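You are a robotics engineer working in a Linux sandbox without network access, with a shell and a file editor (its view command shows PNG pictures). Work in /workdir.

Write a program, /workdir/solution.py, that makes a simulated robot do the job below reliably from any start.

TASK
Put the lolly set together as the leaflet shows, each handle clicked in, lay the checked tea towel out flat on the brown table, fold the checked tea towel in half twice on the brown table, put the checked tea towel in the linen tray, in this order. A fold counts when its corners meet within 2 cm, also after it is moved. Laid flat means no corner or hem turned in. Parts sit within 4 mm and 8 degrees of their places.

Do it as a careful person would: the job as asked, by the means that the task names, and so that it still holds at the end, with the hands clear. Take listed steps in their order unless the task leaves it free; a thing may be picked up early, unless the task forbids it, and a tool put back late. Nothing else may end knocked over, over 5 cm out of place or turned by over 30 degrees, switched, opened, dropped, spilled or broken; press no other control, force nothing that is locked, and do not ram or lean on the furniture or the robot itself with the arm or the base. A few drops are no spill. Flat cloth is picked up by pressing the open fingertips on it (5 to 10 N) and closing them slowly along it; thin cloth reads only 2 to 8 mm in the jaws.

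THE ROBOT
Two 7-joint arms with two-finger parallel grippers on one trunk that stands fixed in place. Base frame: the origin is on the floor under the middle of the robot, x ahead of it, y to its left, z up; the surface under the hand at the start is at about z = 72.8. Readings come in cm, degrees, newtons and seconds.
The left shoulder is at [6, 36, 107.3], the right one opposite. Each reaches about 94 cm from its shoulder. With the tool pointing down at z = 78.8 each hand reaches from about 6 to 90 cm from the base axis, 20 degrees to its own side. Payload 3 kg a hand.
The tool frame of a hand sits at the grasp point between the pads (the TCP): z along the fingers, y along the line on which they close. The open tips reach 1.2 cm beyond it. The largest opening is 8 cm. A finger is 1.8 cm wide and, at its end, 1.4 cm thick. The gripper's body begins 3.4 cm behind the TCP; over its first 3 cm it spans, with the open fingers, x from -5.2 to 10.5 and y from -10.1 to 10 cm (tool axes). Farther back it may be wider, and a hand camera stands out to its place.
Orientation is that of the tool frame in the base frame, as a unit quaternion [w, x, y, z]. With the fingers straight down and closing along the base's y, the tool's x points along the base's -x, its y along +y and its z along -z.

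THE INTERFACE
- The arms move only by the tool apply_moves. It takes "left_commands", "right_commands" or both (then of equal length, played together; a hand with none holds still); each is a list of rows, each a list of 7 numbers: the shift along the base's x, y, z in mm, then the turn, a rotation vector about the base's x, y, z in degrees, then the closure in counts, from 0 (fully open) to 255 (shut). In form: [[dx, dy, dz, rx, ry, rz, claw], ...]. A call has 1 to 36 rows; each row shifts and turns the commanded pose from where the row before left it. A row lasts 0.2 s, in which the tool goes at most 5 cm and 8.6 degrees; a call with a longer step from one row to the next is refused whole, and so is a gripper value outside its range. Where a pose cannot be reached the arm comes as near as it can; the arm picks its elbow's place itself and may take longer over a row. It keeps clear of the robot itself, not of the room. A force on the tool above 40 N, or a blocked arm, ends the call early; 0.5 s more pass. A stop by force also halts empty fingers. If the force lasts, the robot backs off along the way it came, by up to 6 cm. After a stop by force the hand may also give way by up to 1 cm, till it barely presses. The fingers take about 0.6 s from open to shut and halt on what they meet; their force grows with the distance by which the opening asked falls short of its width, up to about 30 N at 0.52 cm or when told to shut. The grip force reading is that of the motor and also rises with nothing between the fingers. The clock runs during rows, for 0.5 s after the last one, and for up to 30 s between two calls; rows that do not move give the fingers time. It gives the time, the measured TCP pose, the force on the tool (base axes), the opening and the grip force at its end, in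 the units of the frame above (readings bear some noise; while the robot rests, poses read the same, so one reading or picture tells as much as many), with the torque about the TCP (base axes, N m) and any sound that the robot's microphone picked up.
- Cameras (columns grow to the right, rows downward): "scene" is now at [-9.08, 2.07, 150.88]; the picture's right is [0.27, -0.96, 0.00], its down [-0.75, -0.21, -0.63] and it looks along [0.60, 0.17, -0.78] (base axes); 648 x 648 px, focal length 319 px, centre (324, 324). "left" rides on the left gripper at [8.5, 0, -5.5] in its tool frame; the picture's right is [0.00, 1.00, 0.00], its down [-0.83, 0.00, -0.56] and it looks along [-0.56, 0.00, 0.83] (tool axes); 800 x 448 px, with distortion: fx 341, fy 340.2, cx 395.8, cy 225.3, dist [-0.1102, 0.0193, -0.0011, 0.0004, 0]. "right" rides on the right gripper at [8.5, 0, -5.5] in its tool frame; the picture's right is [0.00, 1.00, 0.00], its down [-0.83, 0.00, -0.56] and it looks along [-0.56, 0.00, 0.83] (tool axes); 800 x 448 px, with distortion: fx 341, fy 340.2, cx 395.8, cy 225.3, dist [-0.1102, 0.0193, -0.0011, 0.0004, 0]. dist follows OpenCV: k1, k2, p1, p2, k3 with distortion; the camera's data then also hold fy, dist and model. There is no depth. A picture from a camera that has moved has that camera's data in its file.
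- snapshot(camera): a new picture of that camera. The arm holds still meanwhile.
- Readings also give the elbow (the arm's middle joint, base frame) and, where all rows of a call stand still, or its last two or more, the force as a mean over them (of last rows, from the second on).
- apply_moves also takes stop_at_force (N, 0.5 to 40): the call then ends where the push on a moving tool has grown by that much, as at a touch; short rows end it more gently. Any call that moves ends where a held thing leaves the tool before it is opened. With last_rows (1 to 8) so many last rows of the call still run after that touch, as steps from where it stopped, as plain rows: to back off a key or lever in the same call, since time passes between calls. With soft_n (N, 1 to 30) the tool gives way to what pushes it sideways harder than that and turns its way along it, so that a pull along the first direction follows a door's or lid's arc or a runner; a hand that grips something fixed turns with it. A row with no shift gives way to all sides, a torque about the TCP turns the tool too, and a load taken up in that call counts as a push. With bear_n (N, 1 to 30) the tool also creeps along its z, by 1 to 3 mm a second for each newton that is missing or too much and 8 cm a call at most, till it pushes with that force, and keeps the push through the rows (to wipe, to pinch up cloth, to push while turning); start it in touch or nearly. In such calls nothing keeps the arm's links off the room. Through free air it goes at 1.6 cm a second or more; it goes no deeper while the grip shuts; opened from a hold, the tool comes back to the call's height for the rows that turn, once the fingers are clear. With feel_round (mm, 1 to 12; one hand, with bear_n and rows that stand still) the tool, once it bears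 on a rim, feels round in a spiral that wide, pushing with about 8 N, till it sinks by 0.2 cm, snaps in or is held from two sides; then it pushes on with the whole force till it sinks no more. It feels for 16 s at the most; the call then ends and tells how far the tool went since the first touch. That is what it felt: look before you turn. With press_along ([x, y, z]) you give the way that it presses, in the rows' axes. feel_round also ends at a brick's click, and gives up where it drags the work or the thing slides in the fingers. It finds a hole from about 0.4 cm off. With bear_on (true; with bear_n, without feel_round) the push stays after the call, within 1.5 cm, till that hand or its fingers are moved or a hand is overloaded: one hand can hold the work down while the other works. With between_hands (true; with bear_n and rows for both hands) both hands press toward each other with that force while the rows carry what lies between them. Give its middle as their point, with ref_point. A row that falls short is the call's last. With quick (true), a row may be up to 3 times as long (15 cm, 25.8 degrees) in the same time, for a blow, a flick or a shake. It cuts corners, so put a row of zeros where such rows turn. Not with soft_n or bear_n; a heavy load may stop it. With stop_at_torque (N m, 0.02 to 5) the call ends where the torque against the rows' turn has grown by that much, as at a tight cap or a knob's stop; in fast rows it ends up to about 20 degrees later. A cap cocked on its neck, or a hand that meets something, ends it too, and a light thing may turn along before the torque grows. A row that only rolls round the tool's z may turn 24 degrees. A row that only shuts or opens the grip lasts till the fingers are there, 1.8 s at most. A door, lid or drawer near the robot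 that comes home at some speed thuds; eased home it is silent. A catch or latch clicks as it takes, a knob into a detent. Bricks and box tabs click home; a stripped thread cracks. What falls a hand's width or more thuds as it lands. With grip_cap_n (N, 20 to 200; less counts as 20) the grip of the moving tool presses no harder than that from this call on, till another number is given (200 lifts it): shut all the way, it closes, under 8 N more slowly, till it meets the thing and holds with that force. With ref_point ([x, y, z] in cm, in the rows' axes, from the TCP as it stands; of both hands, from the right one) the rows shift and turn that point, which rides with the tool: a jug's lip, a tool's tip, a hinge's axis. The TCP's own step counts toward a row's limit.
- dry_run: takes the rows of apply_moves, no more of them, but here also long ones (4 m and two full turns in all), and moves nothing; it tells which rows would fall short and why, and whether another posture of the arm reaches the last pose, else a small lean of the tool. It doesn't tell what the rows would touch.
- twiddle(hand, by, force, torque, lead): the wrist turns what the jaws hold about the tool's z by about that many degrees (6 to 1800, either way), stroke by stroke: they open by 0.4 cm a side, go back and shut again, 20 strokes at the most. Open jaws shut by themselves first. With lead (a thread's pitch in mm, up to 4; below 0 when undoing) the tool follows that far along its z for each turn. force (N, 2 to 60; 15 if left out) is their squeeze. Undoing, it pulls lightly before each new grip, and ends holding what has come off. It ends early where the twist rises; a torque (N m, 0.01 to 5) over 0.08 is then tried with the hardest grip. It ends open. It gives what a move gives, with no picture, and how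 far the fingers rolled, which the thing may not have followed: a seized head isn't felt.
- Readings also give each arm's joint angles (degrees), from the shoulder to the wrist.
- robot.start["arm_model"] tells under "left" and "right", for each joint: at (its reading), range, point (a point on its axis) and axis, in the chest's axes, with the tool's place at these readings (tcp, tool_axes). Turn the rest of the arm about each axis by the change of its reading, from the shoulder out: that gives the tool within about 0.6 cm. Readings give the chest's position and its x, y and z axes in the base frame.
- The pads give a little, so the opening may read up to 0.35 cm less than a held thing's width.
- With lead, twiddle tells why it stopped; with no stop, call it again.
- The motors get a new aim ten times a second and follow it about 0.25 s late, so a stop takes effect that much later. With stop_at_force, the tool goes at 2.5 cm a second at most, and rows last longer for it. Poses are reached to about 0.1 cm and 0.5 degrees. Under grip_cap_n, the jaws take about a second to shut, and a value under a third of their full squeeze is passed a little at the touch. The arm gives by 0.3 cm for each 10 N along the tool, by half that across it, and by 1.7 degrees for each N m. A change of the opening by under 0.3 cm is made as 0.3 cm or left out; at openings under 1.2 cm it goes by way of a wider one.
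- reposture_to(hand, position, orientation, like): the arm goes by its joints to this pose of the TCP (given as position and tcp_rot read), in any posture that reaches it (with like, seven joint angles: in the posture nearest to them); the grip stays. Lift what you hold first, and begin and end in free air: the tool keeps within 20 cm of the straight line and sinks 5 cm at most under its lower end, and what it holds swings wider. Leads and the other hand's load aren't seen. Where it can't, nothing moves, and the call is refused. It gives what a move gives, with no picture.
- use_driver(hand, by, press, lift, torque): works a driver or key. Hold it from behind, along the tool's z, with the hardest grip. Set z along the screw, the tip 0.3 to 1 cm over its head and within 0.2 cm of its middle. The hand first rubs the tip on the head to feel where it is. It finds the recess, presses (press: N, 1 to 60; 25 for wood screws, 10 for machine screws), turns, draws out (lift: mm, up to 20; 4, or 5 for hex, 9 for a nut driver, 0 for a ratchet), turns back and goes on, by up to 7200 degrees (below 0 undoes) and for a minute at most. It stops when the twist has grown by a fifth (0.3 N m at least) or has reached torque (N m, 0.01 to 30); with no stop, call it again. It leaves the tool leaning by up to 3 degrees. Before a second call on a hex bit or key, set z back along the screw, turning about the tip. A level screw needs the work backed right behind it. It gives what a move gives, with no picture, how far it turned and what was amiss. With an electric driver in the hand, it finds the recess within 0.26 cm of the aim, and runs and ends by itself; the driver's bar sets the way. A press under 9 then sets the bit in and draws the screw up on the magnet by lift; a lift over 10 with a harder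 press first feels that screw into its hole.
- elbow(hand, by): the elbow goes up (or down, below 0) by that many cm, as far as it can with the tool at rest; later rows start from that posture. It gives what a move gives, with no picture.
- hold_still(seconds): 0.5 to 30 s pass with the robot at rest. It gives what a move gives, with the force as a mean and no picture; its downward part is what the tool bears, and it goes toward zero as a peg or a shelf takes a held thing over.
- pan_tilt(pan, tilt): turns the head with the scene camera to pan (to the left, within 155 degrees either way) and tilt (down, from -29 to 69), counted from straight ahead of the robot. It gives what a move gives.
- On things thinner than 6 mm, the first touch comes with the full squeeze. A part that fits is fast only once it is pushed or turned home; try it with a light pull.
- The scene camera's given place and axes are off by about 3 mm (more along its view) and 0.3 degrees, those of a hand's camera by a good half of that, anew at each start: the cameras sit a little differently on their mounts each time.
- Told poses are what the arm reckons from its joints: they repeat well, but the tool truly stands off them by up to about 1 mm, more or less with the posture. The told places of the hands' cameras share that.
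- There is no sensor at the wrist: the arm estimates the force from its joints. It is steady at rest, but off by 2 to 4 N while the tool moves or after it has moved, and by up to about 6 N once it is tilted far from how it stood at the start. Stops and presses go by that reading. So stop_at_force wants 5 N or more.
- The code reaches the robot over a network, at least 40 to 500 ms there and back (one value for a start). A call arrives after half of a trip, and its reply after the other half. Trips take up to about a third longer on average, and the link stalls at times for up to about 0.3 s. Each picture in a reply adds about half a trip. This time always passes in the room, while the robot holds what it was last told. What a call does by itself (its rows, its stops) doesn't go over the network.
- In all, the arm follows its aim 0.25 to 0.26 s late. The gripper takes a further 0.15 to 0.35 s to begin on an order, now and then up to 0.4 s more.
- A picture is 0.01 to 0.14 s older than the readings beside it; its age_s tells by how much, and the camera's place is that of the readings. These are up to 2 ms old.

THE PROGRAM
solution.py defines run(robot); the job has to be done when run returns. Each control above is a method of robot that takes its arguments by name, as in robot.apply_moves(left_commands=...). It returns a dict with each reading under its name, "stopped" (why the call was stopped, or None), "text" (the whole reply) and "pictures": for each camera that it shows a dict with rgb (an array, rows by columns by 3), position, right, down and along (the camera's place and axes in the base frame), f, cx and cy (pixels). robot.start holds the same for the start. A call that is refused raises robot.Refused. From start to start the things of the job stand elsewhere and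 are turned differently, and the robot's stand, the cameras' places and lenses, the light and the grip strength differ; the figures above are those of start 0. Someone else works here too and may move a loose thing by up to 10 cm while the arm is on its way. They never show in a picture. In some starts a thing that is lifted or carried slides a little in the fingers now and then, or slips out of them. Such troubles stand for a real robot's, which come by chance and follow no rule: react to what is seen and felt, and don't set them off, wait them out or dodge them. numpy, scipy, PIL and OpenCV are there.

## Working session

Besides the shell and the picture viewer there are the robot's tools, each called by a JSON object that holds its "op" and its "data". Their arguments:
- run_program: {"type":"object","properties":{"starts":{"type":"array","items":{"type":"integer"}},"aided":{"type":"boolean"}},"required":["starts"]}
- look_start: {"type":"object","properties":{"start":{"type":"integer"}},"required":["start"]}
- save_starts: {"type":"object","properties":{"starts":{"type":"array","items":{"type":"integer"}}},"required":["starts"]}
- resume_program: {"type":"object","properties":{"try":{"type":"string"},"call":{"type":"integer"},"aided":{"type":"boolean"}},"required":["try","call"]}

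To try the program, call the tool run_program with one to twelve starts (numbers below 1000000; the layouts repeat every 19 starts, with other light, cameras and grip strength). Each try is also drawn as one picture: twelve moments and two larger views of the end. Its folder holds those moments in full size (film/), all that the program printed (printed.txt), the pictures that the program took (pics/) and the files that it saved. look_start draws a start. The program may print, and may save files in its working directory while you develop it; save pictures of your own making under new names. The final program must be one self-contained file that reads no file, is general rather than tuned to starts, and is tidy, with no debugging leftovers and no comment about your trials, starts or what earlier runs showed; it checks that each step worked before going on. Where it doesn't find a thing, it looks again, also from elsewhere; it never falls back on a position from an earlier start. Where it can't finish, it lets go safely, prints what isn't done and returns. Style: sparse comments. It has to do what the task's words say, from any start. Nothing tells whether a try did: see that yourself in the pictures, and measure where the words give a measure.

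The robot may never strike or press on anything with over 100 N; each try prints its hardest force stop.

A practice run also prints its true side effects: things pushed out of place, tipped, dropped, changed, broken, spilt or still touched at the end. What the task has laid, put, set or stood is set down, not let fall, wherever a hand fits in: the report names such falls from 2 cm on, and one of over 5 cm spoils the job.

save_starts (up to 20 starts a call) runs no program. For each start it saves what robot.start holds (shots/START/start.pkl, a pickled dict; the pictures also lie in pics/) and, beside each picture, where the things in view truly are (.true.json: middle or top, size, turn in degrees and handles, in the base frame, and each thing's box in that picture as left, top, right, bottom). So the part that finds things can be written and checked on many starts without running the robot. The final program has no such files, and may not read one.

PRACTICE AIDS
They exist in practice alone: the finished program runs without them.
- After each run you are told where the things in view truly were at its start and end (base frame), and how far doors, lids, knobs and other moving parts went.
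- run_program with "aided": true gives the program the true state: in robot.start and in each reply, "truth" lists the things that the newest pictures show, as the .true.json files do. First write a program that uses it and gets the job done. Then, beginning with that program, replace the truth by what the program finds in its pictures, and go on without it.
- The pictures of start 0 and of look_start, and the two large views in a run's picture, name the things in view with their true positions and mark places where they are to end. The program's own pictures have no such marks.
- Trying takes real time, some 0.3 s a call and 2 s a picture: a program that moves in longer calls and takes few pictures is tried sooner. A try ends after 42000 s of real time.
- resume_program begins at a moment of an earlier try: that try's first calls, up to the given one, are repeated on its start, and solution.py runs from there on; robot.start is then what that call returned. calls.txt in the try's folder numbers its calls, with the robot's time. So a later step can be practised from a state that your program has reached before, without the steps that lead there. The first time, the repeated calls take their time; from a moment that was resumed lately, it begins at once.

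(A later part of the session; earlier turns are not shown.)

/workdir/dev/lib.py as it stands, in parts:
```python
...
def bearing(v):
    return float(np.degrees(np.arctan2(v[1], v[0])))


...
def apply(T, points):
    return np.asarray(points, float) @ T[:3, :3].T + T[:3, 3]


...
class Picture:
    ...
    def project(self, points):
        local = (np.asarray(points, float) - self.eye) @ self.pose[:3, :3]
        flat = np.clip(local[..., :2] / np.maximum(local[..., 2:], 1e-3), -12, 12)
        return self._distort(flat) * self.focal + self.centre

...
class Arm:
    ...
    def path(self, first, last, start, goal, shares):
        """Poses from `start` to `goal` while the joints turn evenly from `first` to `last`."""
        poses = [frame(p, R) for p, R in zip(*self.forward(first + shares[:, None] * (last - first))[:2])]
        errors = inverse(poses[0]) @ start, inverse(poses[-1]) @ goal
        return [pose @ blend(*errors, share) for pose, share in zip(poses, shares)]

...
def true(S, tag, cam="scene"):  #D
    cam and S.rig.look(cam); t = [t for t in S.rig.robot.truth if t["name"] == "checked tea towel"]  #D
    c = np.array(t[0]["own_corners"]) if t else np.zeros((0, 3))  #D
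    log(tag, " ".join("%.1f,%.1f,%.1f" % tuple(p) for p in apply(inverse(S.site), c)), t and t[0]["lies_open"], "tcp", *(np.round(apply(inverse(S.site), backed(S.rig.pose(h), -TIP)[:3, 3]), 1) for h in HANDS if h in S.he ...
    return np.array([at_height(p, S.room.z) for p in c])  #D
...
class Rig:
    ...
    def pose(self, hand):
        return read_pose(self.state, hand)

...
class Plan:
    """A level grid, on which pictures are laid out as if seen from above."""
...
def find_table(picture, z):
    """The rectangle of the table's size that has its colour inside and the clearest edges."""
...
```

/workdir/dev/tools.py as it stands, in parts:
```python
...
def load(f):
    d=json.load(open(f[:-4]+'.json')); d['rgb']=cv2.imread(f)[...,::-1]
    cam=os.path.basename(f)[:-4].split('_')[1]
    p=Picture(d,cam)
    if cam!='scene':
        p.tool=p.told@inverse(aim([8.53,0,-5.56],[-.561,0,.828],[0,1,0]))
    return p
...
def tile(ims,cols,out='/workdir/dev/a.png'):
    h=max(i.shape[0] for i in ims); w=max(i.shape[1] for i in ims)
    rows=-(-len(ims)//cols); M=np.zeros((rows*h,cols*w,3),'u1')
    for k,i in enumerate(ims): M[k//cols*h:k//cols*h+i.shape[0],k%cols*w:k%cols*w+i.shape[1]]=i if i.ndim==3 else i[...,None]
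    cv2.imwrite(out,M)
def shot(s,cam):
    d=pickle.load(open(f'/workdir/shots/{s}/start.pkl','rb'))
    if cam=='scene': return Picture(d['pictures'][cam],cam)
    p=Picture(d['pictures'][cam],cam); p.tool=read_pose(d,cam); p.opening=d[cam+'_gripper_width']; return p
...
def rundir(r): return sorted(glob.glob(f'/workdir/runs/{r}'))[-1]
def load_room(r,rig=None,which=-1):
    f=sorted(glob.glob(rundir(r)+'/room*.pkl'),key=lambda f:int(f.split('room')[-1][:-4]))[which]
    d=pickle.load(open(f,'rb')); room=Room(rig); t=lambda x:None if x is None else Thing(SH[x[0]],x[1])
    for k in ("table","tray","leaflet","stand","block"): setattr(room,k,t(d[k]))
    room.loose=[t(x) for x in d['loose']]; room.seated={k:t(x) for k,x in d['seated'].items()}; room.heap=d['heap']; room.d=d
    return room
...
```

```bash
cd /workdir; cat src/10_vision.py | sed -n 1,169p; cat dev/ed.py dev/build.sh dev/bx.sh dev/ll.sh dev/y2.py; ls dev | tr '\n' ' '
```

```text
# ---------------------------------------------------------------- colours

def ramp(value, off, on):
    return np.clip((value - off) / (on - off), 0, 1)


def tints(rgb):
    """Log ratios red/green and green/blue, and the brightness."""
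    rgb = rgb.astype(np.float32)
    ln = np.log(rgb + 6)
    return ln[..., 0] - ln[..., 1], ln[..., 1] - ln[..., 2], rgb.max(-1)


def brownness(a, b):
    return ramp(a, 0.08, 0.14) * ramp(b - a, 0.1, 0.04) * ramp(a + b, 1.0, 0.85) * ramp(a - b, 0.2, 0.14)


def backdrop(rgb):
    """The table's colour all over the picture, with its sheen and the cast of the light."""
    small = cv2.resize(rgb, None, fx=0.125, fy=0.125, interpolation=cv2.INTER_AREA).astype(np.float32)
    brown, log = brownness(*tints(small)[:2])[..., None], np.log(small + 6)
    level = ((log * brown).sum((0, 1)) + 30 * (log.mean() + [0.3, 0, -0.26])) / (brown.sum() + 30)
    for reach in (12, 5, 4):
        weight = brown * np.exp(-((log - level).mean(-1, keepdims=True) / 0.4) ** 2)
        level = ((cv2.GaussianBlur(log * weight, (0, 0), reach) + 0.03 * level)
                 / (cv2.GaussianBlur(weight, (0, 0), reach)[..., None] + 0.03))
    return cv2.resize(np.exp(level).astype(np.float32) - 6, rgb.shape[1::-1])


def colour_map(picture, colour):
    """How much each pixel looks like one of the colours of the job, from 0 to 1."""
    if colour not in picture.cache:
        a, b, light = tints(cv2.GaussianBlur(picture.rgb, (0, 0), 0.6))
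        a0, b0, light0 = tints(backdrop(picture.rgb))
        da, db, lighter = a - a0, b - b0, np.log((light + 6) / (light0 + 6))
        grey = ramp((a + b) / (a0 + b0), 0.62, 0.36) * ramp(light, 25, 45)
        deep = ramp(da + db + 0.4 * np.maximum(lighter, 0), 0.28, 0.5) * ramp(da, 0.02, 0.1) * ramp(light, 30, 55)
        washed_out = ramp(lighter, 0.19, 0.29) * ramp(da - 0.35 * db, -0.075, -0.04) * ramp(light, 150, 180)
        picture.cache.update(
            orange=np.maximum(deep, washed_out) * ramp(db - da, -0.08, -0.01),
            blue=ramp(a + b, -0.2, -0.45) * ramp(b, 0.0, -0.12),
            green=ramp(a, 0.05, -0.2) * ramp(b + 0.5 * a, 0.2, 0.4),
            pale=grey * ramp(a + b, -0.6, -0.35) * ramp(b - a, 0.3, 0.18),
            check=ramp(b - a, 0.12, 0.2) * ramp(a, -0.04, -0.09) * ramp(b + a, 0.25, 0.15) * ramp(b, -0.06, -0.01),
            cloth=grey * ramp(b, -0.2, -0.12) * ramp(b, 0.5, 0.4),
            wood=ramp(db - da, 0.07, 0.13) * ramp(da, 0.12, 0.05) * ramp(db, -0.06, -0.01) * ramp(da, -0.35, -0.25),
            brown=brownness(a, b),
            black=ramp(light, 80, 50))
    return picture.cache[colour]


# ---------------------------------------------------------------- shapes

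class Hull:
    """A convex solid."""

    def __init__(self, corners):
        self.corners = np.asarray(corners, float)
        hull = ConvexHull(self.corners)
        self.planes, face = np.unique(hull.equations.round(6), axis=0, return_inverse=True)
        face = face.ravel()
        edges = [(*np.delete(hull.simplices[i], k), face[i], face[j])
                 for i, near in enumerate(hull.neighbors) for k, j in enumerate(near) if face[i] < face[j]]
        self.edges, self.faces = np.hsplit(np.array(edges), 2)

    def distance(self, points):
        """Signed distance, which near edges errs on the short side."""
        return (points @ self.planes[:, :3].T + self.planes[:, 3]).max(-1)

    def entry(self, eye, points, grow):
        """Where the line from the eye (0) through each point (1) enters the solid; inf if it misses."""
        height = self.planes[:, :3] @ eye + self.planes[:, 3] - grow
        rate = (points - eye) @ self.planes[:, :3].T
        cut = -height / np.where(np.abs(rate) < 1e-9, 1e-9, rate)
        near, far = np.where(rate < 0, cut, -np.inf).max(1), np.where(rate >= 0, cut, np.inf).min(1)
        return np.where((near < far) & (far > 0), near, np.inf)

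    def outline(self, eye, spacing):
        """Points on the silhouette and the outward direction at each."""
        facing = self.planes[:, :3] @ eye + self.planes[:, 3] > 0
        a, b = self.corners[self.edges[facing[self.faces[:, 0]] != facing[self.faces[:, 1]]].T]
        outward = unit(np.cross(b - a, a - eye))
        outward *= np.sign(((a - self.corners.mean(0)) * outward).sum(1, keepdims=True))
        counts = np.maximum(1, np.round(norm(np.cross(b - a, unit(a - eye))) / spacing)).astype(int)
        edge = np.repeat(np.arange(len(a)), counts)
        share = (np.arange(len(edge)) - (np.cumsum(counts) - counts)[edge] + 0.5) / counts[edge]
        return a[edge] + share[:, None] * (b - a)[edge], outward[edge]


def box(low, high):
    return Hull(list(itertools.product(*zip(low, high))))


def taper(*levels):
    """Solid through rectangles given as (z, width in x, width in y)."""
    return Hull([(i * wx / 2, j * wy / 2, z) for z, wx, wy in levels for i in (-1, 1) for j in (-1, 1)])


def turned(*levels):
    """Solid through circles given as (z, diameter)."""
    return Hull([heading(a) * d / 2 + z * Z for z, d in levels for a in np.arange(0, 360, 18)])


class Shape:
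    def __init__(self, name, colour, hulls, rests=(), grain=0.6):
        self.name, self.colour, self.hulls = name, colour, hulls
        self.corners = np.vstack([h.corners for h in hulls])
        self.middle = (self.corners.min(0) + self.corners.max(0)) / 2
        self.radius = norm(self.corners - self.middle).max()
        self.rests = [self.resting(R) for R in rests or [np.eye(3)]]
        skin = []
        for hull in hulls:
            for a, b, c in hull.corners[ConvexHull(hull.corners).simplices]:
                n = int(1.5 * max(norm(b - a), norm(c - a), norm(c - b)) / grain) + 1
                skin += [a + (i * (b - a) + j * (c - a)) / n for i in range(n + 1) for j in range(n + 1 - i)]
        skin = np.vstack([self.corners, skin])
        skin = skin[self.distance(skin) > -0.01]
        self.skin = skin[np.unique(np.round(skin / grain), axis=0, return_index=True)[1]]

    def resting(self, R):
        return frame(-at_height(R @ self.middle, (self.corners @ R.T)[:, 2].min()), R)

    def distance(self, points):
        return np.min([h.distance(points) for h in self.hulls], 0)


class Thing:
    def __init__(self, shape, pose, leaning=False):
        self.shape, self.pose, self.leaning = shape, pose, leaning

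    @property
    def middle(self):
        return apply(self.pose, self.shape.middle)

    @property
    def skin(self):
        return apply(self.pose, self.shape.skin)

    @property
    def lowest(self):
        return float(apply(self.pose, self.shape.corners)[:, 2].min())

    def distance(self, points):
        return self.shape.distance(apply(inverse(self.pose), points))

    def entry(self, eye, points, grow):
        back = inverse(self.pose)
        return np.min([h.entry(apply(back, eye), apply(back, points), grow) for h in self.shape.hulls], 0)

    def outline(self, picture, spacing=4.0):
        eye = apply(inverse(self.pose), picture.eye)
        pixel = norm(eye - self.shape.middle) / picture.focal[0]
        found = [h.outline(eye, spacing * pixel) for h in self.shape.hulls]
        points, outward = (np.vstack(part) for part in zip(*found))
        free = np.all([np.isinf(h.entry(eye, points + k * pixel * outward, 0.0))
                       for h in self.shape.hulls for k in (0.5, 2.5)], 0)
        return points[free], outward[free]

    def draw(self, picture, canvas, value=1):
        for hull in self.shape.hulls:
            a, b = apply(self.pose, hull.corners)[hull.edges.T]
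            points = np.linspace(a, b, 5).reshape(-1, 3)
            points = points[picture.depth(points) > 1.0]
            if len(points) > 2:
                rim = cv2.convexHull(np.round(16 * picture.project(points)).astype(np.int32))
                cv2.fillConvexPoly(canvas, rim, value, shift=4)
        return canvas


def sub(f,a,b,n=1):
    f='/workdir/src/'+f
    import glob; f=glob.glob(f+'*')[0]
    s=open(f).read(); assert s.count(a)>=1,(f,a); assert n!=1 or s.count(a)==1,('many',f,a)
    open(f,'w').write(s.replace(a,b))
def between(f,a,b,new):
    import glob; f=glob.glob('/workdir/src/'+f+'*')[0]
    s=open(f).read(); i=s.index(a); j=s.index(b,i+1) if b else len(s)
    open(f,'w').write(s[:i]+new+s[j:])
#!/bin/bash
# usage: build.sh [extra dev files]
cd /workdir && cat src/*.py "$@" > solution.py && python3 -c "import ast;ast.parse(open('solution.py').read())" && cat src/*.py > dev/lib.py && wc -l solution.py
#!/bin/bash
# bx.sh xfile "params"
cd /workdir/dev; echo "PAR=dict($2)" > /tmp/par.py; ./build.sh /tmp/ctx.py /tmp/par.py dev/xt.py dev/$1.py >/dev/null
#!/bin/bash
# ll.sh n [pattern]: logs of the last n tries
cd /workdir; date +%T; for r in $(ls runs | tail -$1); do echo "== $r"; grep -E "${2:-.}" runs/$r/log.txt | grep -v "stops so far" | cut -c1-${3:-200}; done
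def experiment(room,rig):
    S=Flattening(room); room.tray=Thing(TRAY_WALLS,room.tray.pose); rig.asked.update(left=0.0,right=0.0)
    rig.move_both({h: shifted(rig.pose(h), 7*S.way(1,0)) for h in HANDS}, speed=0.8, settle=1, smooth=2, bear_n=3, press_along=[0,0,-1])
    S.lift_off(); S.inspect(False)
    S.iron(); S.inspect(True)
    F=Folding(room); room.rim=room.rim_site()
    F.check_half(F.fold_once(S.corners))
a.png b.png build.sh bx.sh c1.py col.pkl ctx.py e.py ed.py fake.py fk2.py hm.py l.sh last.sh lay.pkl lib.py ll.sh m1.py m10.py m11.py m12.py m13.py m14.py m15.py m16.py m17.py m18.py m19.py m2.py m20.py m21.py m22.py m23.py m24.py m25.py m26.py m27.py m3.py m4.py m5.py m6.py m7.py m8.py m9.py mont.py par.sh pk.sh pv.py sh.sh tools.py v.py v2.py v3.py v4.py w1.py w10.py w11.py w12.py w13.py w2.py w3.py w4.py w5.py w6.py w7.py w8.py w9.py x1.py x10.py x11.py x12.py x13.py x14.py x2.py x20.py x21.py x22.py x23.py x23b.py x24.py x25.py x25b.py x26.py x27.py x3.py x4.py x5.py x6.py x7.py x8.py x9.py xe.py xg.py xg0.py xh.py xh0.py xh1.py xi.py xi0.py xi1.py xj.py xj1.py xm.py xt.py xu.py y1.py y2.py y3.py z.py zh.sh zz.sh 
```

```bash
cd /workdir; cat src/16_world.py | sed -n 1,110p; grep -n "PLATE\|LANE\|^HALF\|PACKET\|SHEET\|CORNERS" src/12_models.py src/00_core.py; for s in 3 5 12 13 14 15 0 9 10 11 16 6; do echo -n "$s: "; grep -E "\] felt " runs/099_start$s/log.txt | cut -c1-120; done; grep -B1 -h "FOLD1" runs/099*/log.txt runs/10[0-5]*/log.txt | sed -E 's/measured [-0-9., ]+ sides/sides/; s/\| .*//' | cut -c1-170
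```

```text
# ---------------------------------------------------------------- finding things

class Plan:
    """A level grid, on which pictures are laid out as if seen from above."""

    def __init__(self, origin, xs, ys, cell):
        self.origin, self.cell, self.corner = origin, cell, np.array([xs[0], ys[0]], float)
        columns, rows = np.meshgrid(np.arange(round((xs[1] - xs[0]) / cell)), np.arange(round((ys[1] - ys[0]) / cell)))
        self.points = self.place(np.stack([columns, rows], -1))

    def place(self, cells):
        flat = np.asarray(cells, float) * self.cell + self.corner
        return apply(self.origin, np.concatenate([flat, np.zeros_like(flat[..., :1])], -1))

    def cells(self, points):
        return (apply(inverse(self.origin), points)[..., :2] - self.corner) / self.cell

    def lay(self, picture, image, height=0.0):
        return sample(image, picture.project(self.points + height * Z))


def disc(radius):
    size = 2 * max(int(round(radius)), 0) + 1
    return cv2.getStructuringElement(cv2.MORPH_ELLIPSE, (size, size))


def morph(mask, operation, radius):
    return cv2.morphologyEx(mask.astype(np.uint8), operation, disc(radius)) > 0


def largest(mask, weights=None):
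    labels, count = ndimage.label(mask)
    if not count:
        return mask
    return labels == 1 + np.argmax(ndimage.sum_labels(mask if weights is None else weights, labels, 1 + np.arange(count)))


def cells_of(mask):
    return np.argwhere(mask)[:, ::-1].astype(np.float32)


def rectangle(points):
    """Middle, direction of the long side, length and width of the least rectangle round the points."""
    middle, (a, b), turn = cv2.minAreaRect(np.ascontiguousarray(points[:, :2], np.float32))
    return at_height(middle, points[:, 2].mean()), wrap(turn if a >= b else turn + 90, 180), max(a, b), min(a, b)


def find_table(picture, z):
    """The rectangle of the table's size that has its colour inside and the clearest edges."""
    a, b, light = tints(picture.rgb)
    looks = np.dstack([4 * a, 4 * b, np.log(light + 6)])
    ahead = Plan(frame(z * Z), (45, 85), (-40, 40), 1.0)
    brown = ahead.lay(picture, looks)[ahead.lay(picture, colour_map(picture, "brown")) > 0.5]
    if not len(brown):
        return None
    off = (cv2.blur(looks, (3, 3)) - np.median(brown, 0)) * np.float32([1, 1, 0.5])
    looks = np.dstack([looks, ramp(norm(off) + np.abs(off[..., 0] - off[..., 1]), 0.9, 0.4)])
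    found = []
    for turn in np.arange(-24, 24.1, 0.75):
        plan = Plan(frame(z * Z, rot(Z, turn)), (5, 140), (-110, 110), 0.5)
        laid = plan.lay(picture, looks)
        score = 2 * cv2.blur(laid[..., 3], (140, 256))
        for axis, length, half in ((1, 256, 70), (0, 140, 128)):
            smooth = cv2.blur(laid, (1, 25) if axis else (25, 1))
            step = np.tanh(norm((np.roll(smooth, 2, axis) - np.roll(smooth, -2, axis))[..., :3]) / 0.6)
            for side in (-1, 1):
                edge = ndimage.uniform_filter1d(step * np.roll(smooth[..., 3], 3 * side, axis), length, 1 - axis)
                score += np.roll(edge, -side * half, axis)
        score = score[134:-134, 76:-76]
        row, column = np.unravel_index(score.argmax(), score.shape)
        found.append((score.max(), turn, plan.place([column + 7.5, row + 134])))
    score, turn, front = max(found, key=lambda f: f[0])
    return Thing(TABLE, frame(front, rot(Z, turn))) if score > 1.6 else None


def find_tray(picture, table, expected=None):
    plan = Plan(table.pose, (0, 70), (-68, 68), 0.5)
    wood = cv2.GaussianBlur(plan.lay(picture, colour_map(picture, "wood"), 2.5), (0, 0), 1.5) > 0.35
    wood = largest(morph(ndimage.binary_fill_holes(wood), cv2.MORPH_OPEN, 3), wood)
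    trays = [Thing(TRAY, expected.pose)] if expected else []
    if wood.sum() > 1600:
        middle, turn, _, _ = rectangle(plan.place(cells_of(wood)))
        trays.append(Thing(TRAY, frame(middle, rot(Z, turn))))
    shares = [fit(tray, [(picture, hiders(picture))], (2, 2, 0, 0, 0, 5)) for tray in trays]
    log("tray shares", np.array(shares))  #D
    return trays[np.argmax(shares)] if max(shares, default=0) > 0.4 else None


def find_leaflet(picture, table):
    plan = Plan(table.pose, (25, 66), (-64, 64), 0.5)
    covered = (plan.lay(picture, colour_map(picture, "pale")) > 0.5) & ~(plan.lay(picture, towel_map(picture)) > 0.5)
    sheet = largest(morph(morph(covered, cv2.MORPH_CLOSE, 1), cv2.MORPH_OPEN, 1))
    lines = np.flatnonzero(sheet.any(1))
    if len(lines) < 40:
        return None
    foot = plan.place(np.column_stack([sheet[lines].argmax(1), lines]))
    on_line = max((np.abs((foot - a) @ np.cross(unit(b - a), Z)) < 0.6 for a, b in zip(foot, foot[25:])), key=np.sum)
    first, last = foot[on_line][[0, -1]]
    along = unit(last - first)
    leaflet = Thing(LEAFLET, aim(last - 21 * along + 9.65 * np.cross(along, Z), Z, np.cross(along, Z)))
    fit(leaflet, [(picture, ())], (1, 1, 0, 0, 0, 2), reaches=(5, 3))
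    return leaflet


def find_heap(picture, table):
    """Points that fill the crumpled towel."""
    plan = Plan(table.pose, (0, 70), (-50, 64), 1.5)
    footprint = plan.lay(picture, towel_map(picture)) > 0.5
    return np.vstack([plan.points[footprint & (plan.lay(picture, towel_map(picture), z) > 0.5)] + z * Z for z in (0.5, 2, 3.5)])

src/12_models.py:25:PLATE = Shape("plate", "black", [box((-15, -52, 70), (16.5, 52, 74))], grain=30.0)
src/12_models.py:28:CORNERS = np.array([(1, 1, 0), (1, -1, 0), (-1, -1, 0), (-1, 1, 0)]) * [SHORT / 2, LONG / 2, 0]
src/12_models.py:29:SHEET = Shape("towel", "cloth", [taper((0, SHORT, LONG), (2, SHORT, LONG))], grain=2.0)
src/12_models.py:30:LANE = Shape("half", "cloth", [box((0, -LONG / 4, 0), (SHORT, LONG / 4, 2))], grain=2.0)
src/12_models.py:31:PACKET = Shape("quarter", "cloth", [box((0, -LONG / 4, 0), (SHORT / 2, LONG / 4, 2))], grain=2.0)
src/12_models.py:33:HALF = np.sign(CORNERS) * [LONG / 4, SHORT / 2, 0] + (2.5 - LONG / 4) * X
src/12_models.py:34:HALF_DROP = 23.5
3: [309 678s 836r] felt 0.73 1.0 [35.94  3.88 72.32]
5: [355 726s 964r] felt 0.57 0.87 [29.55 -2.89 72.8 ]
12: [332 772s 1022r] felt 0.27 0.44 [43.25 -6.   73.08]
13: [303 636s 942r] felt -0.5 -0.38 [39.99  2.63 73.11]
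14: [359 714s 962r] felt 0.44 0.43 [40.34 -5.04 72.66]
15: [333 755s 1010r] felt 1.58 1.46 [39.79 -5.61 72.84]
0: 9: [356 876s 1128r] felt 0.8 0.81 [25.55 -0.14 72.22]
10: [316 676s 846r] felt -0.25 -0.23 [36.65 14.08 72.96]
11: [305 612s 1017r] felt 0.35 0.6 [33.45  4.18 73.82]
16: 6: [354 706s 907r] felt 0.54 1.14 [32.6   5.54 73.49]
[450 1142s 1876r] sides [35.2  25.34 36.04 25.51] lacks [-0.76 -0.67  0.55  0.21] 
[450 1142s 1876r] FOLD1 -20.6,-8.6,0.2 13.5,-18.8,0.1 14.5,-18.3,0.1 -20.0,-8.0,0.2 03:0.9(0.6,0.6,0.0) 12:1.1(0.9,0.6,0.0) [5.96, 6.0]
--
[444 1045s 1806r] sides [34.62 25.75 36.27 27.55] lacks [-0.43  0.43  0.09  0.93] 
[444 1045s 1806r] FOLD1 -17.7,6.5,0.2 12.2,26.0,-0.0 15.0,23.4,-0.0 -16.0,5.8,0.4 03:1.8(1.6,-0.7,0.2) 12:3.8(2.7,-2.6,0.0) [6.03, 6.03]
--
[475 1041s 1732r] sides [34.95 25.87 36.88 27.57] lacks [ 0.41 -0.58  0.2   1.26] 
[475 1041s 1732r] FOLD1 -19.3,1.5,0.5 11.5,-16.5,0.2 12.0,-18.9,0.0 -19.5,-2.4,0.0 03:3.8(-0.2,-3.8,-0.5) 12:2.5(0.5,-2.5,-0.2) [5.95, 5.98]
--
[456 1134s 1787r] sides [36.6  25.89 37.15 25.18] lacks [ 0.63 -0.39  1.14  1.3 ] 
[456 1134s 1787r] FOLD1 -23.9,-8.5,0.1 8.5,-23.3,0.2 11.5,-22.8,0.1 -22.1,-11.6,0.1 03:3.6(1.8,-3.1,0.0) 12:3.1(3.1,0.6,-0.1) [6.05, 6.04]
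```

```bash
cd /workdir; grep -h -B1 "FOLD1" runs/10[0-5]*/log.txt runs/09[0-8]*/log.txt 2>/dev/null| sed -E 's/measured [-0-9., ]+ sides/sides/; s/\| .*//' | cut -c1-170 | tail -30; ls runs | tail -22 | tr '\n' ' '; ls shots | head -40 | tr '\n' ' '; python3 - <<'E'
import json,glob
for s in range(19):
    f=glob.glob(f'/workdir/shots/{s}/**/*scene*.true.json',recursive=True)
    if not f: continue
    t=json.load(open(f[0]))
    t=t if isinstance(t,list) else t.get('things',t)
    print(s,[x for x in t if 'table' in x['name']])
E
```

```text
098_start3 098_start5 098_start6 098_start9 099_start0 099_start10 099_start11 099_start12 099_start13 099_start14 099_start15 099_start16 099_start3 099_start5 099_start6 099_start9 100_start3 101_start3 102_start3 103_start3 104_start3 105_start3 0 1 10 104 105 11 12 13 14 15 16 17 18 19 2 25 28 29 3 30 31 38 4 44 47 48 5 50 57 6 63 66 67 69 7 8 85 86 9 3 [{'name': 'brown table', 'top': [71.8, 11.7, 72.3], 'size': [128.0, 70.0], 'yaw': -79.0}]
5 [{'name': 'brown table', 'top': [66.9, -2.7, 72.6], 'size': [128.0, 70.0], 'yaw': -101.0}]
12 [{'name': 'brown table', 'top': [78.6, -14.6, 73.1], 'size': [128.0, 70.0], 'yaw': -102.0}]
13 [{'name': 'brown table', 'top': [74.2, 15.3, 73.0], 'size': [128.0, 70.0], 'yaw': -84.0}]
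14 [{'name': 'brown table', 'top': [75.1, -16.3, 72.6], 'size': [128.0, 70.0], 'yaw': -101.0}]
15 [{'name': 'brown table', 'top': [78.0, -6.4, 72.8], 'size': [128.0, 70.0], 'yaw': -103.0}]
```

```bash
cd /workdir; tail -12 runs/099_start0/log.txt | cut -c1-200; ls runs/099_start0/*.pkl; cat dev/m26.py dev/fk2.py dev/par.sh dev/v4.py
```

```text
[377 703s 913r]   pick look 0.98 [0.02 0.   0.01]
[379 707s 916r]   pick look 0.93 [ 0.03 -0.12 -0.02]
[381 711s 920r]   closed right 7.18 7.2 [1.6 1.4 2.9]
[381 711s 920r] slide stand [55.69 -8.66 74.94] [ 60.13 -27.01  72.86] [18.85  0.01]
[390 728s 942r] stock [6, 5, 4, 3, 2, 1, 0] s[ 61.7 -26.4]0 b[ 70.  -14.1]0 72.86
[390 728s 942r]   lean 5 0.96
[390 728s 942r]   lean 4 1.21
[390 728s 942r]   lean 3 0.51
[390 728s 943r] room 11.88
[392 734s 946r] ASSEMBLED
[394 736s 947r] tray shares [0.94 0.94]
[394 736s 947r] tray [52.93 66.27 72.86] 19.3 [(None, -72.0)]
runs/099_start0/notes.pkl
runs/099_start0/room127.pkl
runs/099_start0/room23.pkl
runs/099_start0/room333.pkl
runs/099_start0/room375.pkl
runs/099_start0/room390.pkl
runs/099_start0/room392.pkl
runs/099_start0/room52.pkl
from fk2 import *
for st in map(int,sys.argv[1:]):
    room=ready(st); R=Rim(room); a=room.rig.arms['left']
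    front = apply(inverse(room.table.pose), 15 * X)[1]
    print(st,room.rim[:2,3].round(),'left',round(apply(inverse(room.table.pose),room.rim[:3,3])[1]-front),'span',round(a.span(apply(room.rim,[-3,10.5,0]))),'free',[round(Thing(LANE,room.rim).distance(t.skin).min()) for t in (room.stand,room.block,room.leaflet,room.tray)],[min(round(room.rig.arms[h].solve(R.abreast(R.rim,*s)[h])[1][0]) for h in HANDS) for s in ((-4,6),(-3,1),(-3,-1.2),(2.1,6),(-4,35.4),(-4,28),(-.45,3,35,8,15.5),(-.45,-3,35,8,15.5),(-.3,.4,35),(5,6,35))])
from fake import *
lib.LOGFILE[0]=open('/dev/null','w')
lib.tell=lib.true=lib.errs=lambda *a:None; lib.PAR={}
class O:
    def __init__(s,*a): pass
    def corner_like(s,tip,inward,w): return Corner(tip,inward,90)
    def span(s,c,d): return c.tip+d*c.inward,5
    def square(s,t,i): return t
    def reach(s,t,i): return 0
lib.Outline=O
def pr(s,h,g,*a): s.move(h,g); return False
Rig.probe=pr
lib.locate_tray=lambda room:room.park()
def take(s,hand,part,grasp,joints):
    s.room.travel({hand:backed(s.pick_pose(part,grasp),10)},{hand:joints}); s.rig.move(hand,s.pick_pose(part,grasp)); s.room.carried[hand]=part.shape,inverse(part.pose)@s.rig.pose(hand)
Assembly.take=take
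def ready(st,shift=(0,0,0)):
    room=fake_room(st); room.loose=[]; rig=room.rig; rig.robot.floor={h:.2 for h in HANDS}
    for t in [room.table]+room.things(): t.pose=shifted(t.pose,np.array(shift,float))
    A=Assembly(room); room.seated={k:Thing(s,A.seat(k)) for k,(s,_) in enumerate(SEATS)}
    for _ in range(3):
        if not A.make_room(): break
        room.park()
    room.tray=Thing(TRAY_WALLS,room.tray.pose); room.rim=room.rim_site(); room.heap=np.zeros((0,3))
    return room
def real(run):
    d=load_room(run).d; r=FakeRobot(0); r.start.update(d['start']); r.arms={h:Arm(r.start,h) for h in HANDS}
    r.q={h:np.array(r.start[h+'_joint angles']) for h in HANDS}; r.T={h:read_pose(r.start,h) for h in HANDS}
    rig=Rig(r); rig.mounts=d['mounts']; room=load_room(run,rig); room.park(); r.floor={h:.2 for h in HANDS}
    room.tray=Thing(TRAY_WALLS,room.tray.pose); room.rim=room.rim_site(); room.heap=np.zeros((0,3)); return room
#!/bin/bash
export OMP_NUM_THREADS=1; cd /workdir/dev
timeout 550 python3 $1 0 1 2 3 4 5 6 7 8 9 > /tmp/o1 2>&1 &
timeout 550 python3 $1 10 11 12 13 14 15 16 17 18 > /tmp/o2 2>&1; wait; cat /tmp/o1 /tmp/o2 | cut -c1-260
# v4.py cols size pattern run[:i,j].. : the last picture taken at or before each matching log line
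from v3 import *
def numbered(r):
    calls=[l for l in open(rundir(r+'*')+'/calls.txt') if 'snapshot' in l]
    fs=sorted(glob.glob(rundir(r+'*')+'/pics/*.png'),key=lambda f:int(os.path.basename(f).split('_')[0])); fs=[f for f in fs if not os.path.basename(f).startswith('000')]
    ns=[int(l.split()[0]) for l in calls][-len(fs):]; kinds=[l.split()[-1] for l in open(rundir(r+'*')+'/calls.txt')]
    off=max([i for i in range(len(kinds)) if kinds[i:i+3]==['snapshot','snapshot','hold_still']],default=0) if os.path.exists(rundir(r+'*')+'/room0.pkl') else 0
    return {n-off:f for n,f in zip(ns,fs)}
if __name__=='__main__':
  ims=[]; W=int(sys.argv[2])
  for r in sys.argv[4:]:
    r,*sel=r.split(':'); room=load_room(r+'*'); num=numbered(r)
    L=[l for l in open(rundir(r+'*')+'/log.txt') if re.search(sys.argv[3],l)]
    if sel and sel[0]: L=L[slice(*map(int,sel[0].split('-')))] if '-' in sel[0][1:] else [L[int(i)] for i in sel[0].split(',') if int(i)<len(L)]
    for l in L:
        n=int(l[1:].split()[0]); p=load(num[max(k for k in num if k<=n)])
        if p.camera=='scene':
            m=colour_map(p,'check')>.5; m=largest(morph(m,cv2.MORPH_CLOSE,5)); P=p.on_plane(np.argwhere(m)[:,::-1],np.array([0,0,room.z]),Z); c=(P.min(0)+P.max(0))/2
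            im=top(p,c,64,48,k=W/64,z=room.z+.2,yaw=bearing(room.table.pose[:3,0])) if np.ptp(P,axis=0).max()<75 else around(p,c,260,195,W/260).im
        else:
            box=[int(v) for v in sel[1].split(',')] if len(sel)>1 else (100,0,597,448); im=View(p,box,W/box[2]).im
        cv2.putText(im,os.path.basename(rundir(r+'*'))[9:]+' c%d '%n+l.split('] ',1)[1][:22],(4,14),0,.45,(0,255,255)); ims.append(im)
  tile(ims,int(sys.argv[1]))
```

```bash
cd /workdir; ls runs/099_start0 runs/099_start0/pics | head -30 | tr '\n' ' '; grep -l "brown table" runs/099_start0/* runs/099_start0/pics/*.json 2>/dev/null | head -3; tail -8 runs/099_start0/calls.txt; cat runs/099_start0/printed.txt | tail -5; cd dev; cat v3.py | head -60
```

```text
runs/099_start0: calls.txt film film.png log.txt notes.pkl pics printed.txt room127.pkl room23.pkl room333.pkl room375.pkl room390.pkl room392.pkl room52.pkl solution.py  runs/099_start0/pics: 000_left.json 000_left.png 000_right.json 000_right.png 000_scene.json 000_scene.png 001_left.json 001_left.png 002_right.json 002_right.png 007_left.json 007_left.png 393 735.9 s pan_tilt
394 736.0 s snapshot
395 738.4 s apply_moves
396 742.3 s apply_moves
397 744.8 s apply_moves
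398 746.8 s apply_moves
399 747.9 s apply_moves
400 752.3 s apply_moves
Lolly set: the mould has slid too far in the right hand; looking again.
Lolly set: a move was stopped: stopped in row 4 (right hand): the held thing left the tool; the commanded pose is now the measured one; looking again.
Lolly set: a move was stopped: stopped in row 5 (left hand): the held thing left the tool; the commanded pose is now the measured one; looking again.
Not done: the table's rim is not where it was seen
# v3.py run cols k [maxn]: rectified top views after each lay
from tools import *
import re
def top(p,c,w=72,h=56,k=8,z=None,yaw=0):
    u,v=np.meshgrid(np.arange(int(w*k)),np.arange(int(h*k)))
    L=np.stack([h/2-v/k,w/2-u/k,0*u],-1)@rot(Z,yaw).T
    P=L+[c[0],c[1],z]
    px=p.project(P).astype('f4')
    return cv2.remap(p.rgb[...,::-1].copy(),px[...,0],px[...,1],cv2.INTER_CUBIC)
if __name__=='__main__':
  ims=[]
  for r in sys.argv[3:]:
    r,*sel=r.split(':'); room=load_room(r+'*'); k=float(sys.argv[2])
    calls=[l for l in open(rundir(r+'*')+'/calls.txt') if 'snapshot' in l]
    fs=sorted(glob.glob(rundir(r+'*')+'/pics/*.png'),key=lambda f:int(os.path.basename(f).split('_')[0])); fs=[f for f in fs if not os.path.basename(f).startswith('000')]
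    num={int(re.findall(r'\d+',l)[0]):f for l,f in zip(calls,fs)}
    L=[l for l in open(rundir(r+'*')+'/log.txt') if 'SHEET' in l and float(l.split('SHEET')[1].split()[0])>.6]
    if sel: L=[L[int(i)] for i in sel[0].split(',') if int(i)<len(L)]
    for l in L:
        n=int(l[1:].split()[0]); p=load(num[n])
        m=colour_map(p,'check')>.5; m=largest(morph(m,cv2.MORPH_CLOSE,5)); P=p.on_plane(np.argwhere(m)[:,::-1],np.array([0,0,room.z]),Z); c=(P.min(0)+P.max(0))/2
        im=top(p,c,62,46,k=k,z=room.z+.2,yaw=bearing(room.table.pose[:3,0])); cv2.putText(im,r[4:]+' c%d '%n+os.path.basename(num[n])[:4],(4,14),0,.45,(0,255,255)); ims.append(im)
  tile(ims,int(sys.argv[1]))
```

```bash
cd /workdir/dev; ./build.sh; cat tools.py | head -70; cat > m28.py <<'E'
from v3 import *
ims=[]
for r in ['099_start0','099_start15','099_start9','099_start6']:
    room=load_room(r)
    fs=sorted(glob.glob(rundir(r)+'/pics/*scene.png'),key=lambda f:int(os.path.basename(f).split('_')[0]))
    p=load(fs[1]); im=p.rgb[...,::-1].copy()
    c=apply(room.table.pose,np.array([(0,-64,0),(0,64,0),(70,64,0),(70,-64,0),(0,-64,0)],float))
    P=np.vstack([np.linspace(a,b,60) for a,b in zip(c,c[1:])])
    for u in p.project(P): cv2.circle(im,tuple(np.round(u).astype(int)),1,(0,255,0),-1)
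    print(r,room.table.pose[:3,3],bearing(room.table.pose[:3,0]))
    ims.append(im)
tile(ims,2)
E
python3 m28.py
```

```text
2773 solution.py
from lib import *
import json,glob,pickle,time,sys,os
np.set_printoptions(precision=2,suppress=True,linewidth=220)
def load(f):
    d=json.load(open(f[:-4]+'.json')); d['rgb']=cv2.imread(f)[...,::-1]
    cam=os.path.basename(f)[:-4].split('_')[1]
    p=Picture(d,cam)
    if cam!='scene':
        p.tool=p.told@inverse(aim([8.53,0,-5.56],[-.561,0,.828],[0,1,0]))
    return p
class View:
    def __init__(s,pic,box=None,k=1):
        s.pic=pic; s.k=k; x,y,w,h=box or (0,0,pic.width,pic.height); s.o=np.array([x,y])
        M=np.array([[k,0,(-x+.5)*k-.5],[0,k,(-y+.5)*k-.5]],float)
        s.im=cv2.warpAffine(pic.rgb[...,::-1].copy(),M,(int(w*k),int(h*k)),flags=cv2.INTER_CUBIC)
    def px(s,uv): return (np.asarray(uv)-s.o+.5)*s.k-.5
    def line(s,a,b,c=(0,255,0)):
        P=np.linspace(a,b,8)
        if (s.pic.depth(P)<1).any(): return
        cv2.polylines(s.im,[(s.px(s.pic.project(P))*16).astype('i4')],False,c,1,cv2.LINE_AA,4)
    def dots(s,uv,c=(0,255,0),r=1):
        for p in s.px(np.reshape(uv,(-1,2))): cv2.circle(s.im,tuple(int(v) for v in np.round(p)),r,c,-1)
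    def box(s,T,lo,hi,c=(0,255,0)):
        C=np.array(list(itertools.product(*zip(lo,hi))),float)
        for i in range(8):
            for j in (1,2,4):
                if not i&j: s.line(apply(T,C[i]),apply(T,C[i|j]),c)
def around(pic,P,w,h,k):
    u,v=pic.project(P); return View(pic,(int(u-w/2),int(v-h/2),w,h),k)
def tile(ims,cols,out='/workdir/dev/a.png'):
    h=max(i.shape[0] for i in ims); w=max(i.shape[1] for i in ims)
    rows=-(-len(ims)//cols); M=np.zeros((rows*h,cols*w,3),'u1')
    for k,i in enumerate(ims): M[k//cols*h:k//cols*h+i.shape[0],k%cols*w:k%cols*w+i.shape[1]]=i if i.ndim==3 else i[...,None]
    cv2.imwrite(out,M)
def shot(s,cam):
    d=pickle.load(open(f'/workdir/shots/{s}/start.pkl','rb'))
    if cam=='scene': return Picture(d['pictures'][cam],cam)
    p=Picture(d['pictures'][cam],cam); p.tool=read_pose(d,cam); p.opening=d[cam+'_gripper_width']; return p
def show_fit(v,thing,others=(),reach=3):
    p=v.pic
    l,px,n,c=match_outline(thing,p,reach,others)
    v.dots(px,(0,0,255)); v.dots(p.project(apply(thing.pose,thing.outline(p,2)[0])),(0,255,0),0)
    return v
def pic(d):
    p=Picture.__new__(Picture); p.__dict__.update(d); return p
def survey(run):
    d=pickle.load(open(f'/workdir/runs/{run}/survey.pkl','rb'))
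    d['scene']=pic(d['scene']); d['views']=[pic(x) for x in d['views']]; d['cal']={h:[pic(x) for x in v] for h,v in d['cal'].items()}; return d
def outl(v,things,c=(0,255,0)):
    for t in things:
        if t is not None: v.dots(v.pic.project(apply(t.pose,t.outline(v.pic,1.5)[0])),c,0)
    return v
SH={s.name:s for s in (MOULD,HANDLE,FUNNEL,STAND,BLOCK,TRAY,LEAFLET,TABLE)}
def rundir(r): return sorted(glob.glob(f'/workdir/runs/{r}'))[-1]
def load_room(r,rig=None,which=-1):
    f=sorted(glob.glob(rundir(r)+'/room*.pkl'),key=lambda f:int(f.split('room')[-1][:-4]))[which]
    d=pickle.load(open(f,'rb')); room=Room(rig); t=lambda x:None if x is None else Thing(SH[x[0]],x[1])
    for k in ("table","tray","leaflet","stand","block"): setattr(room,k,t(d[k]))
    room.loose=[t(x) for x in d['loose']]; room.seated={k:t(x) for k,x in d['seated'].items()}; room.heap=d['heap']; room.d=d
    return room
def run_pic(r,f,room,opening=1.5):
    if isinstance(f,int): f=glob.glob(rundir(r)+f'/pics/{f:03d}_*.png')[0]
    p=load(f); p.file=os.path.basename(f)
    if p.camera!='scene':
        p.tool=p.told@inverse(room.d['mounts'][p.camera]); p.pose=p.told@room.d['errors'][p.camera]; p.opening=opening
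    return p
def survey_pics(r,room):
    fs=sorted(glob.glob(rundir(r)+'/pics/*.png')); k=max(i for i,f in enumerate(fs) if 'scene' in f)
    return run_pic(r,fs[k],room),[run_pic(r,f,room) for f in fs[k+1:]]
class Top:
099_start0 [34.39 18.06 72.86] 11.25
099_start15 [42.66  1.62 72.84] -12.750000000000002
099_start9 [26.7  -4.35 72.22] -0.7500000000000001
099_start6 [31.06 19.43 73.49] 11.25
```

View /workdir/dev/a.png

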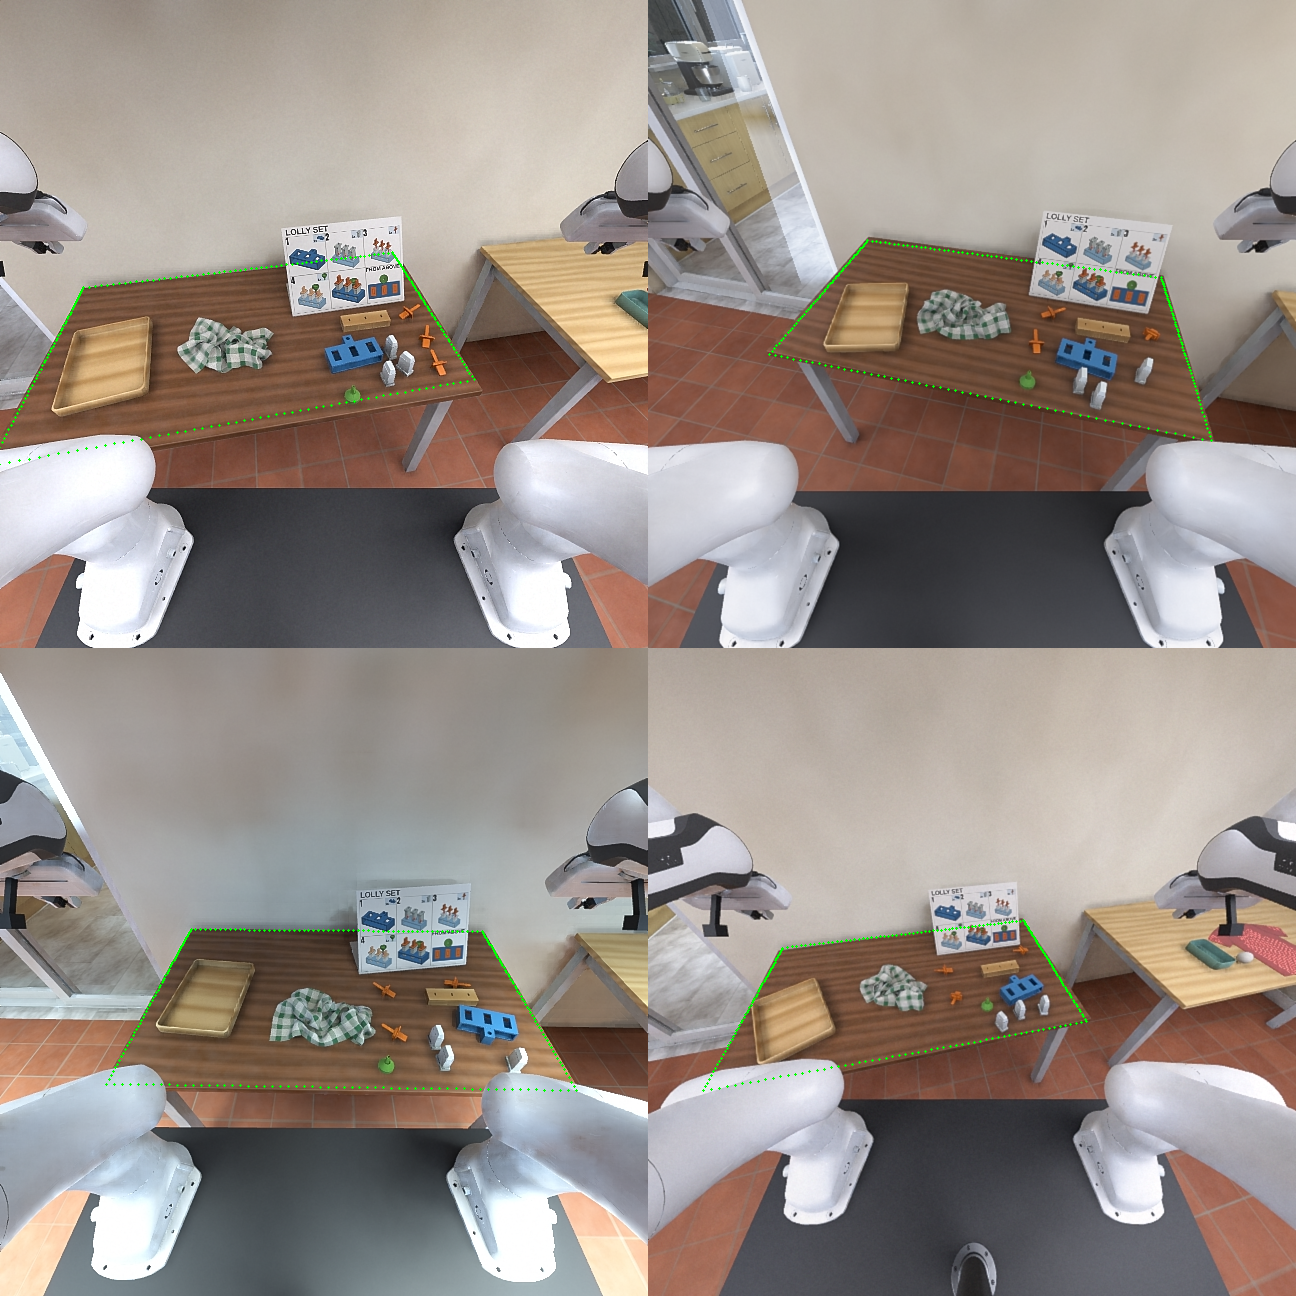

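```bash
cd /workdir/dev; cat > m28.py <<'E'
from v3 import *
ims=[]
for s in range(19):
    p=shot(s,'scene'); t=find_table(p,72.8)
    plan=Plan(t.pose,(-12,10),(-75,75),0.17)
    im=cv2.remap(p.rgb[...,::-1].copy(),*p.project(plan.points).astype('f4').transpose(2,0,1),cv2.INTER_CUBIC)
    im=np.ascontiguousarray(im.transpose(1,0,2)[::-1,::-1])
    y=int(10/.17); im[y,::6]=(0,255,0); im[::4,int(11/.17)]=(0,255,0); im[::4,int(139/.17)]=(0,255,0)
    cv2.putText(im,str(s),(4,14),0,.5,(0,255,255)); ims.append(im)
tile(ims,2)
E
python3 m28.py; grep -n "TABLE\b" ../src/*.py | cut -c1-200
```

```text
../src/12_models.py:24:TABLE = Shape("table", "brown", [box((0, -64, -3), (70, 64, 0))], grain=30.0)
../src/16_world.py:73:    return Thing(TABLE, frame(front, rot(Z, turn))) if score > 1.6 else None
```

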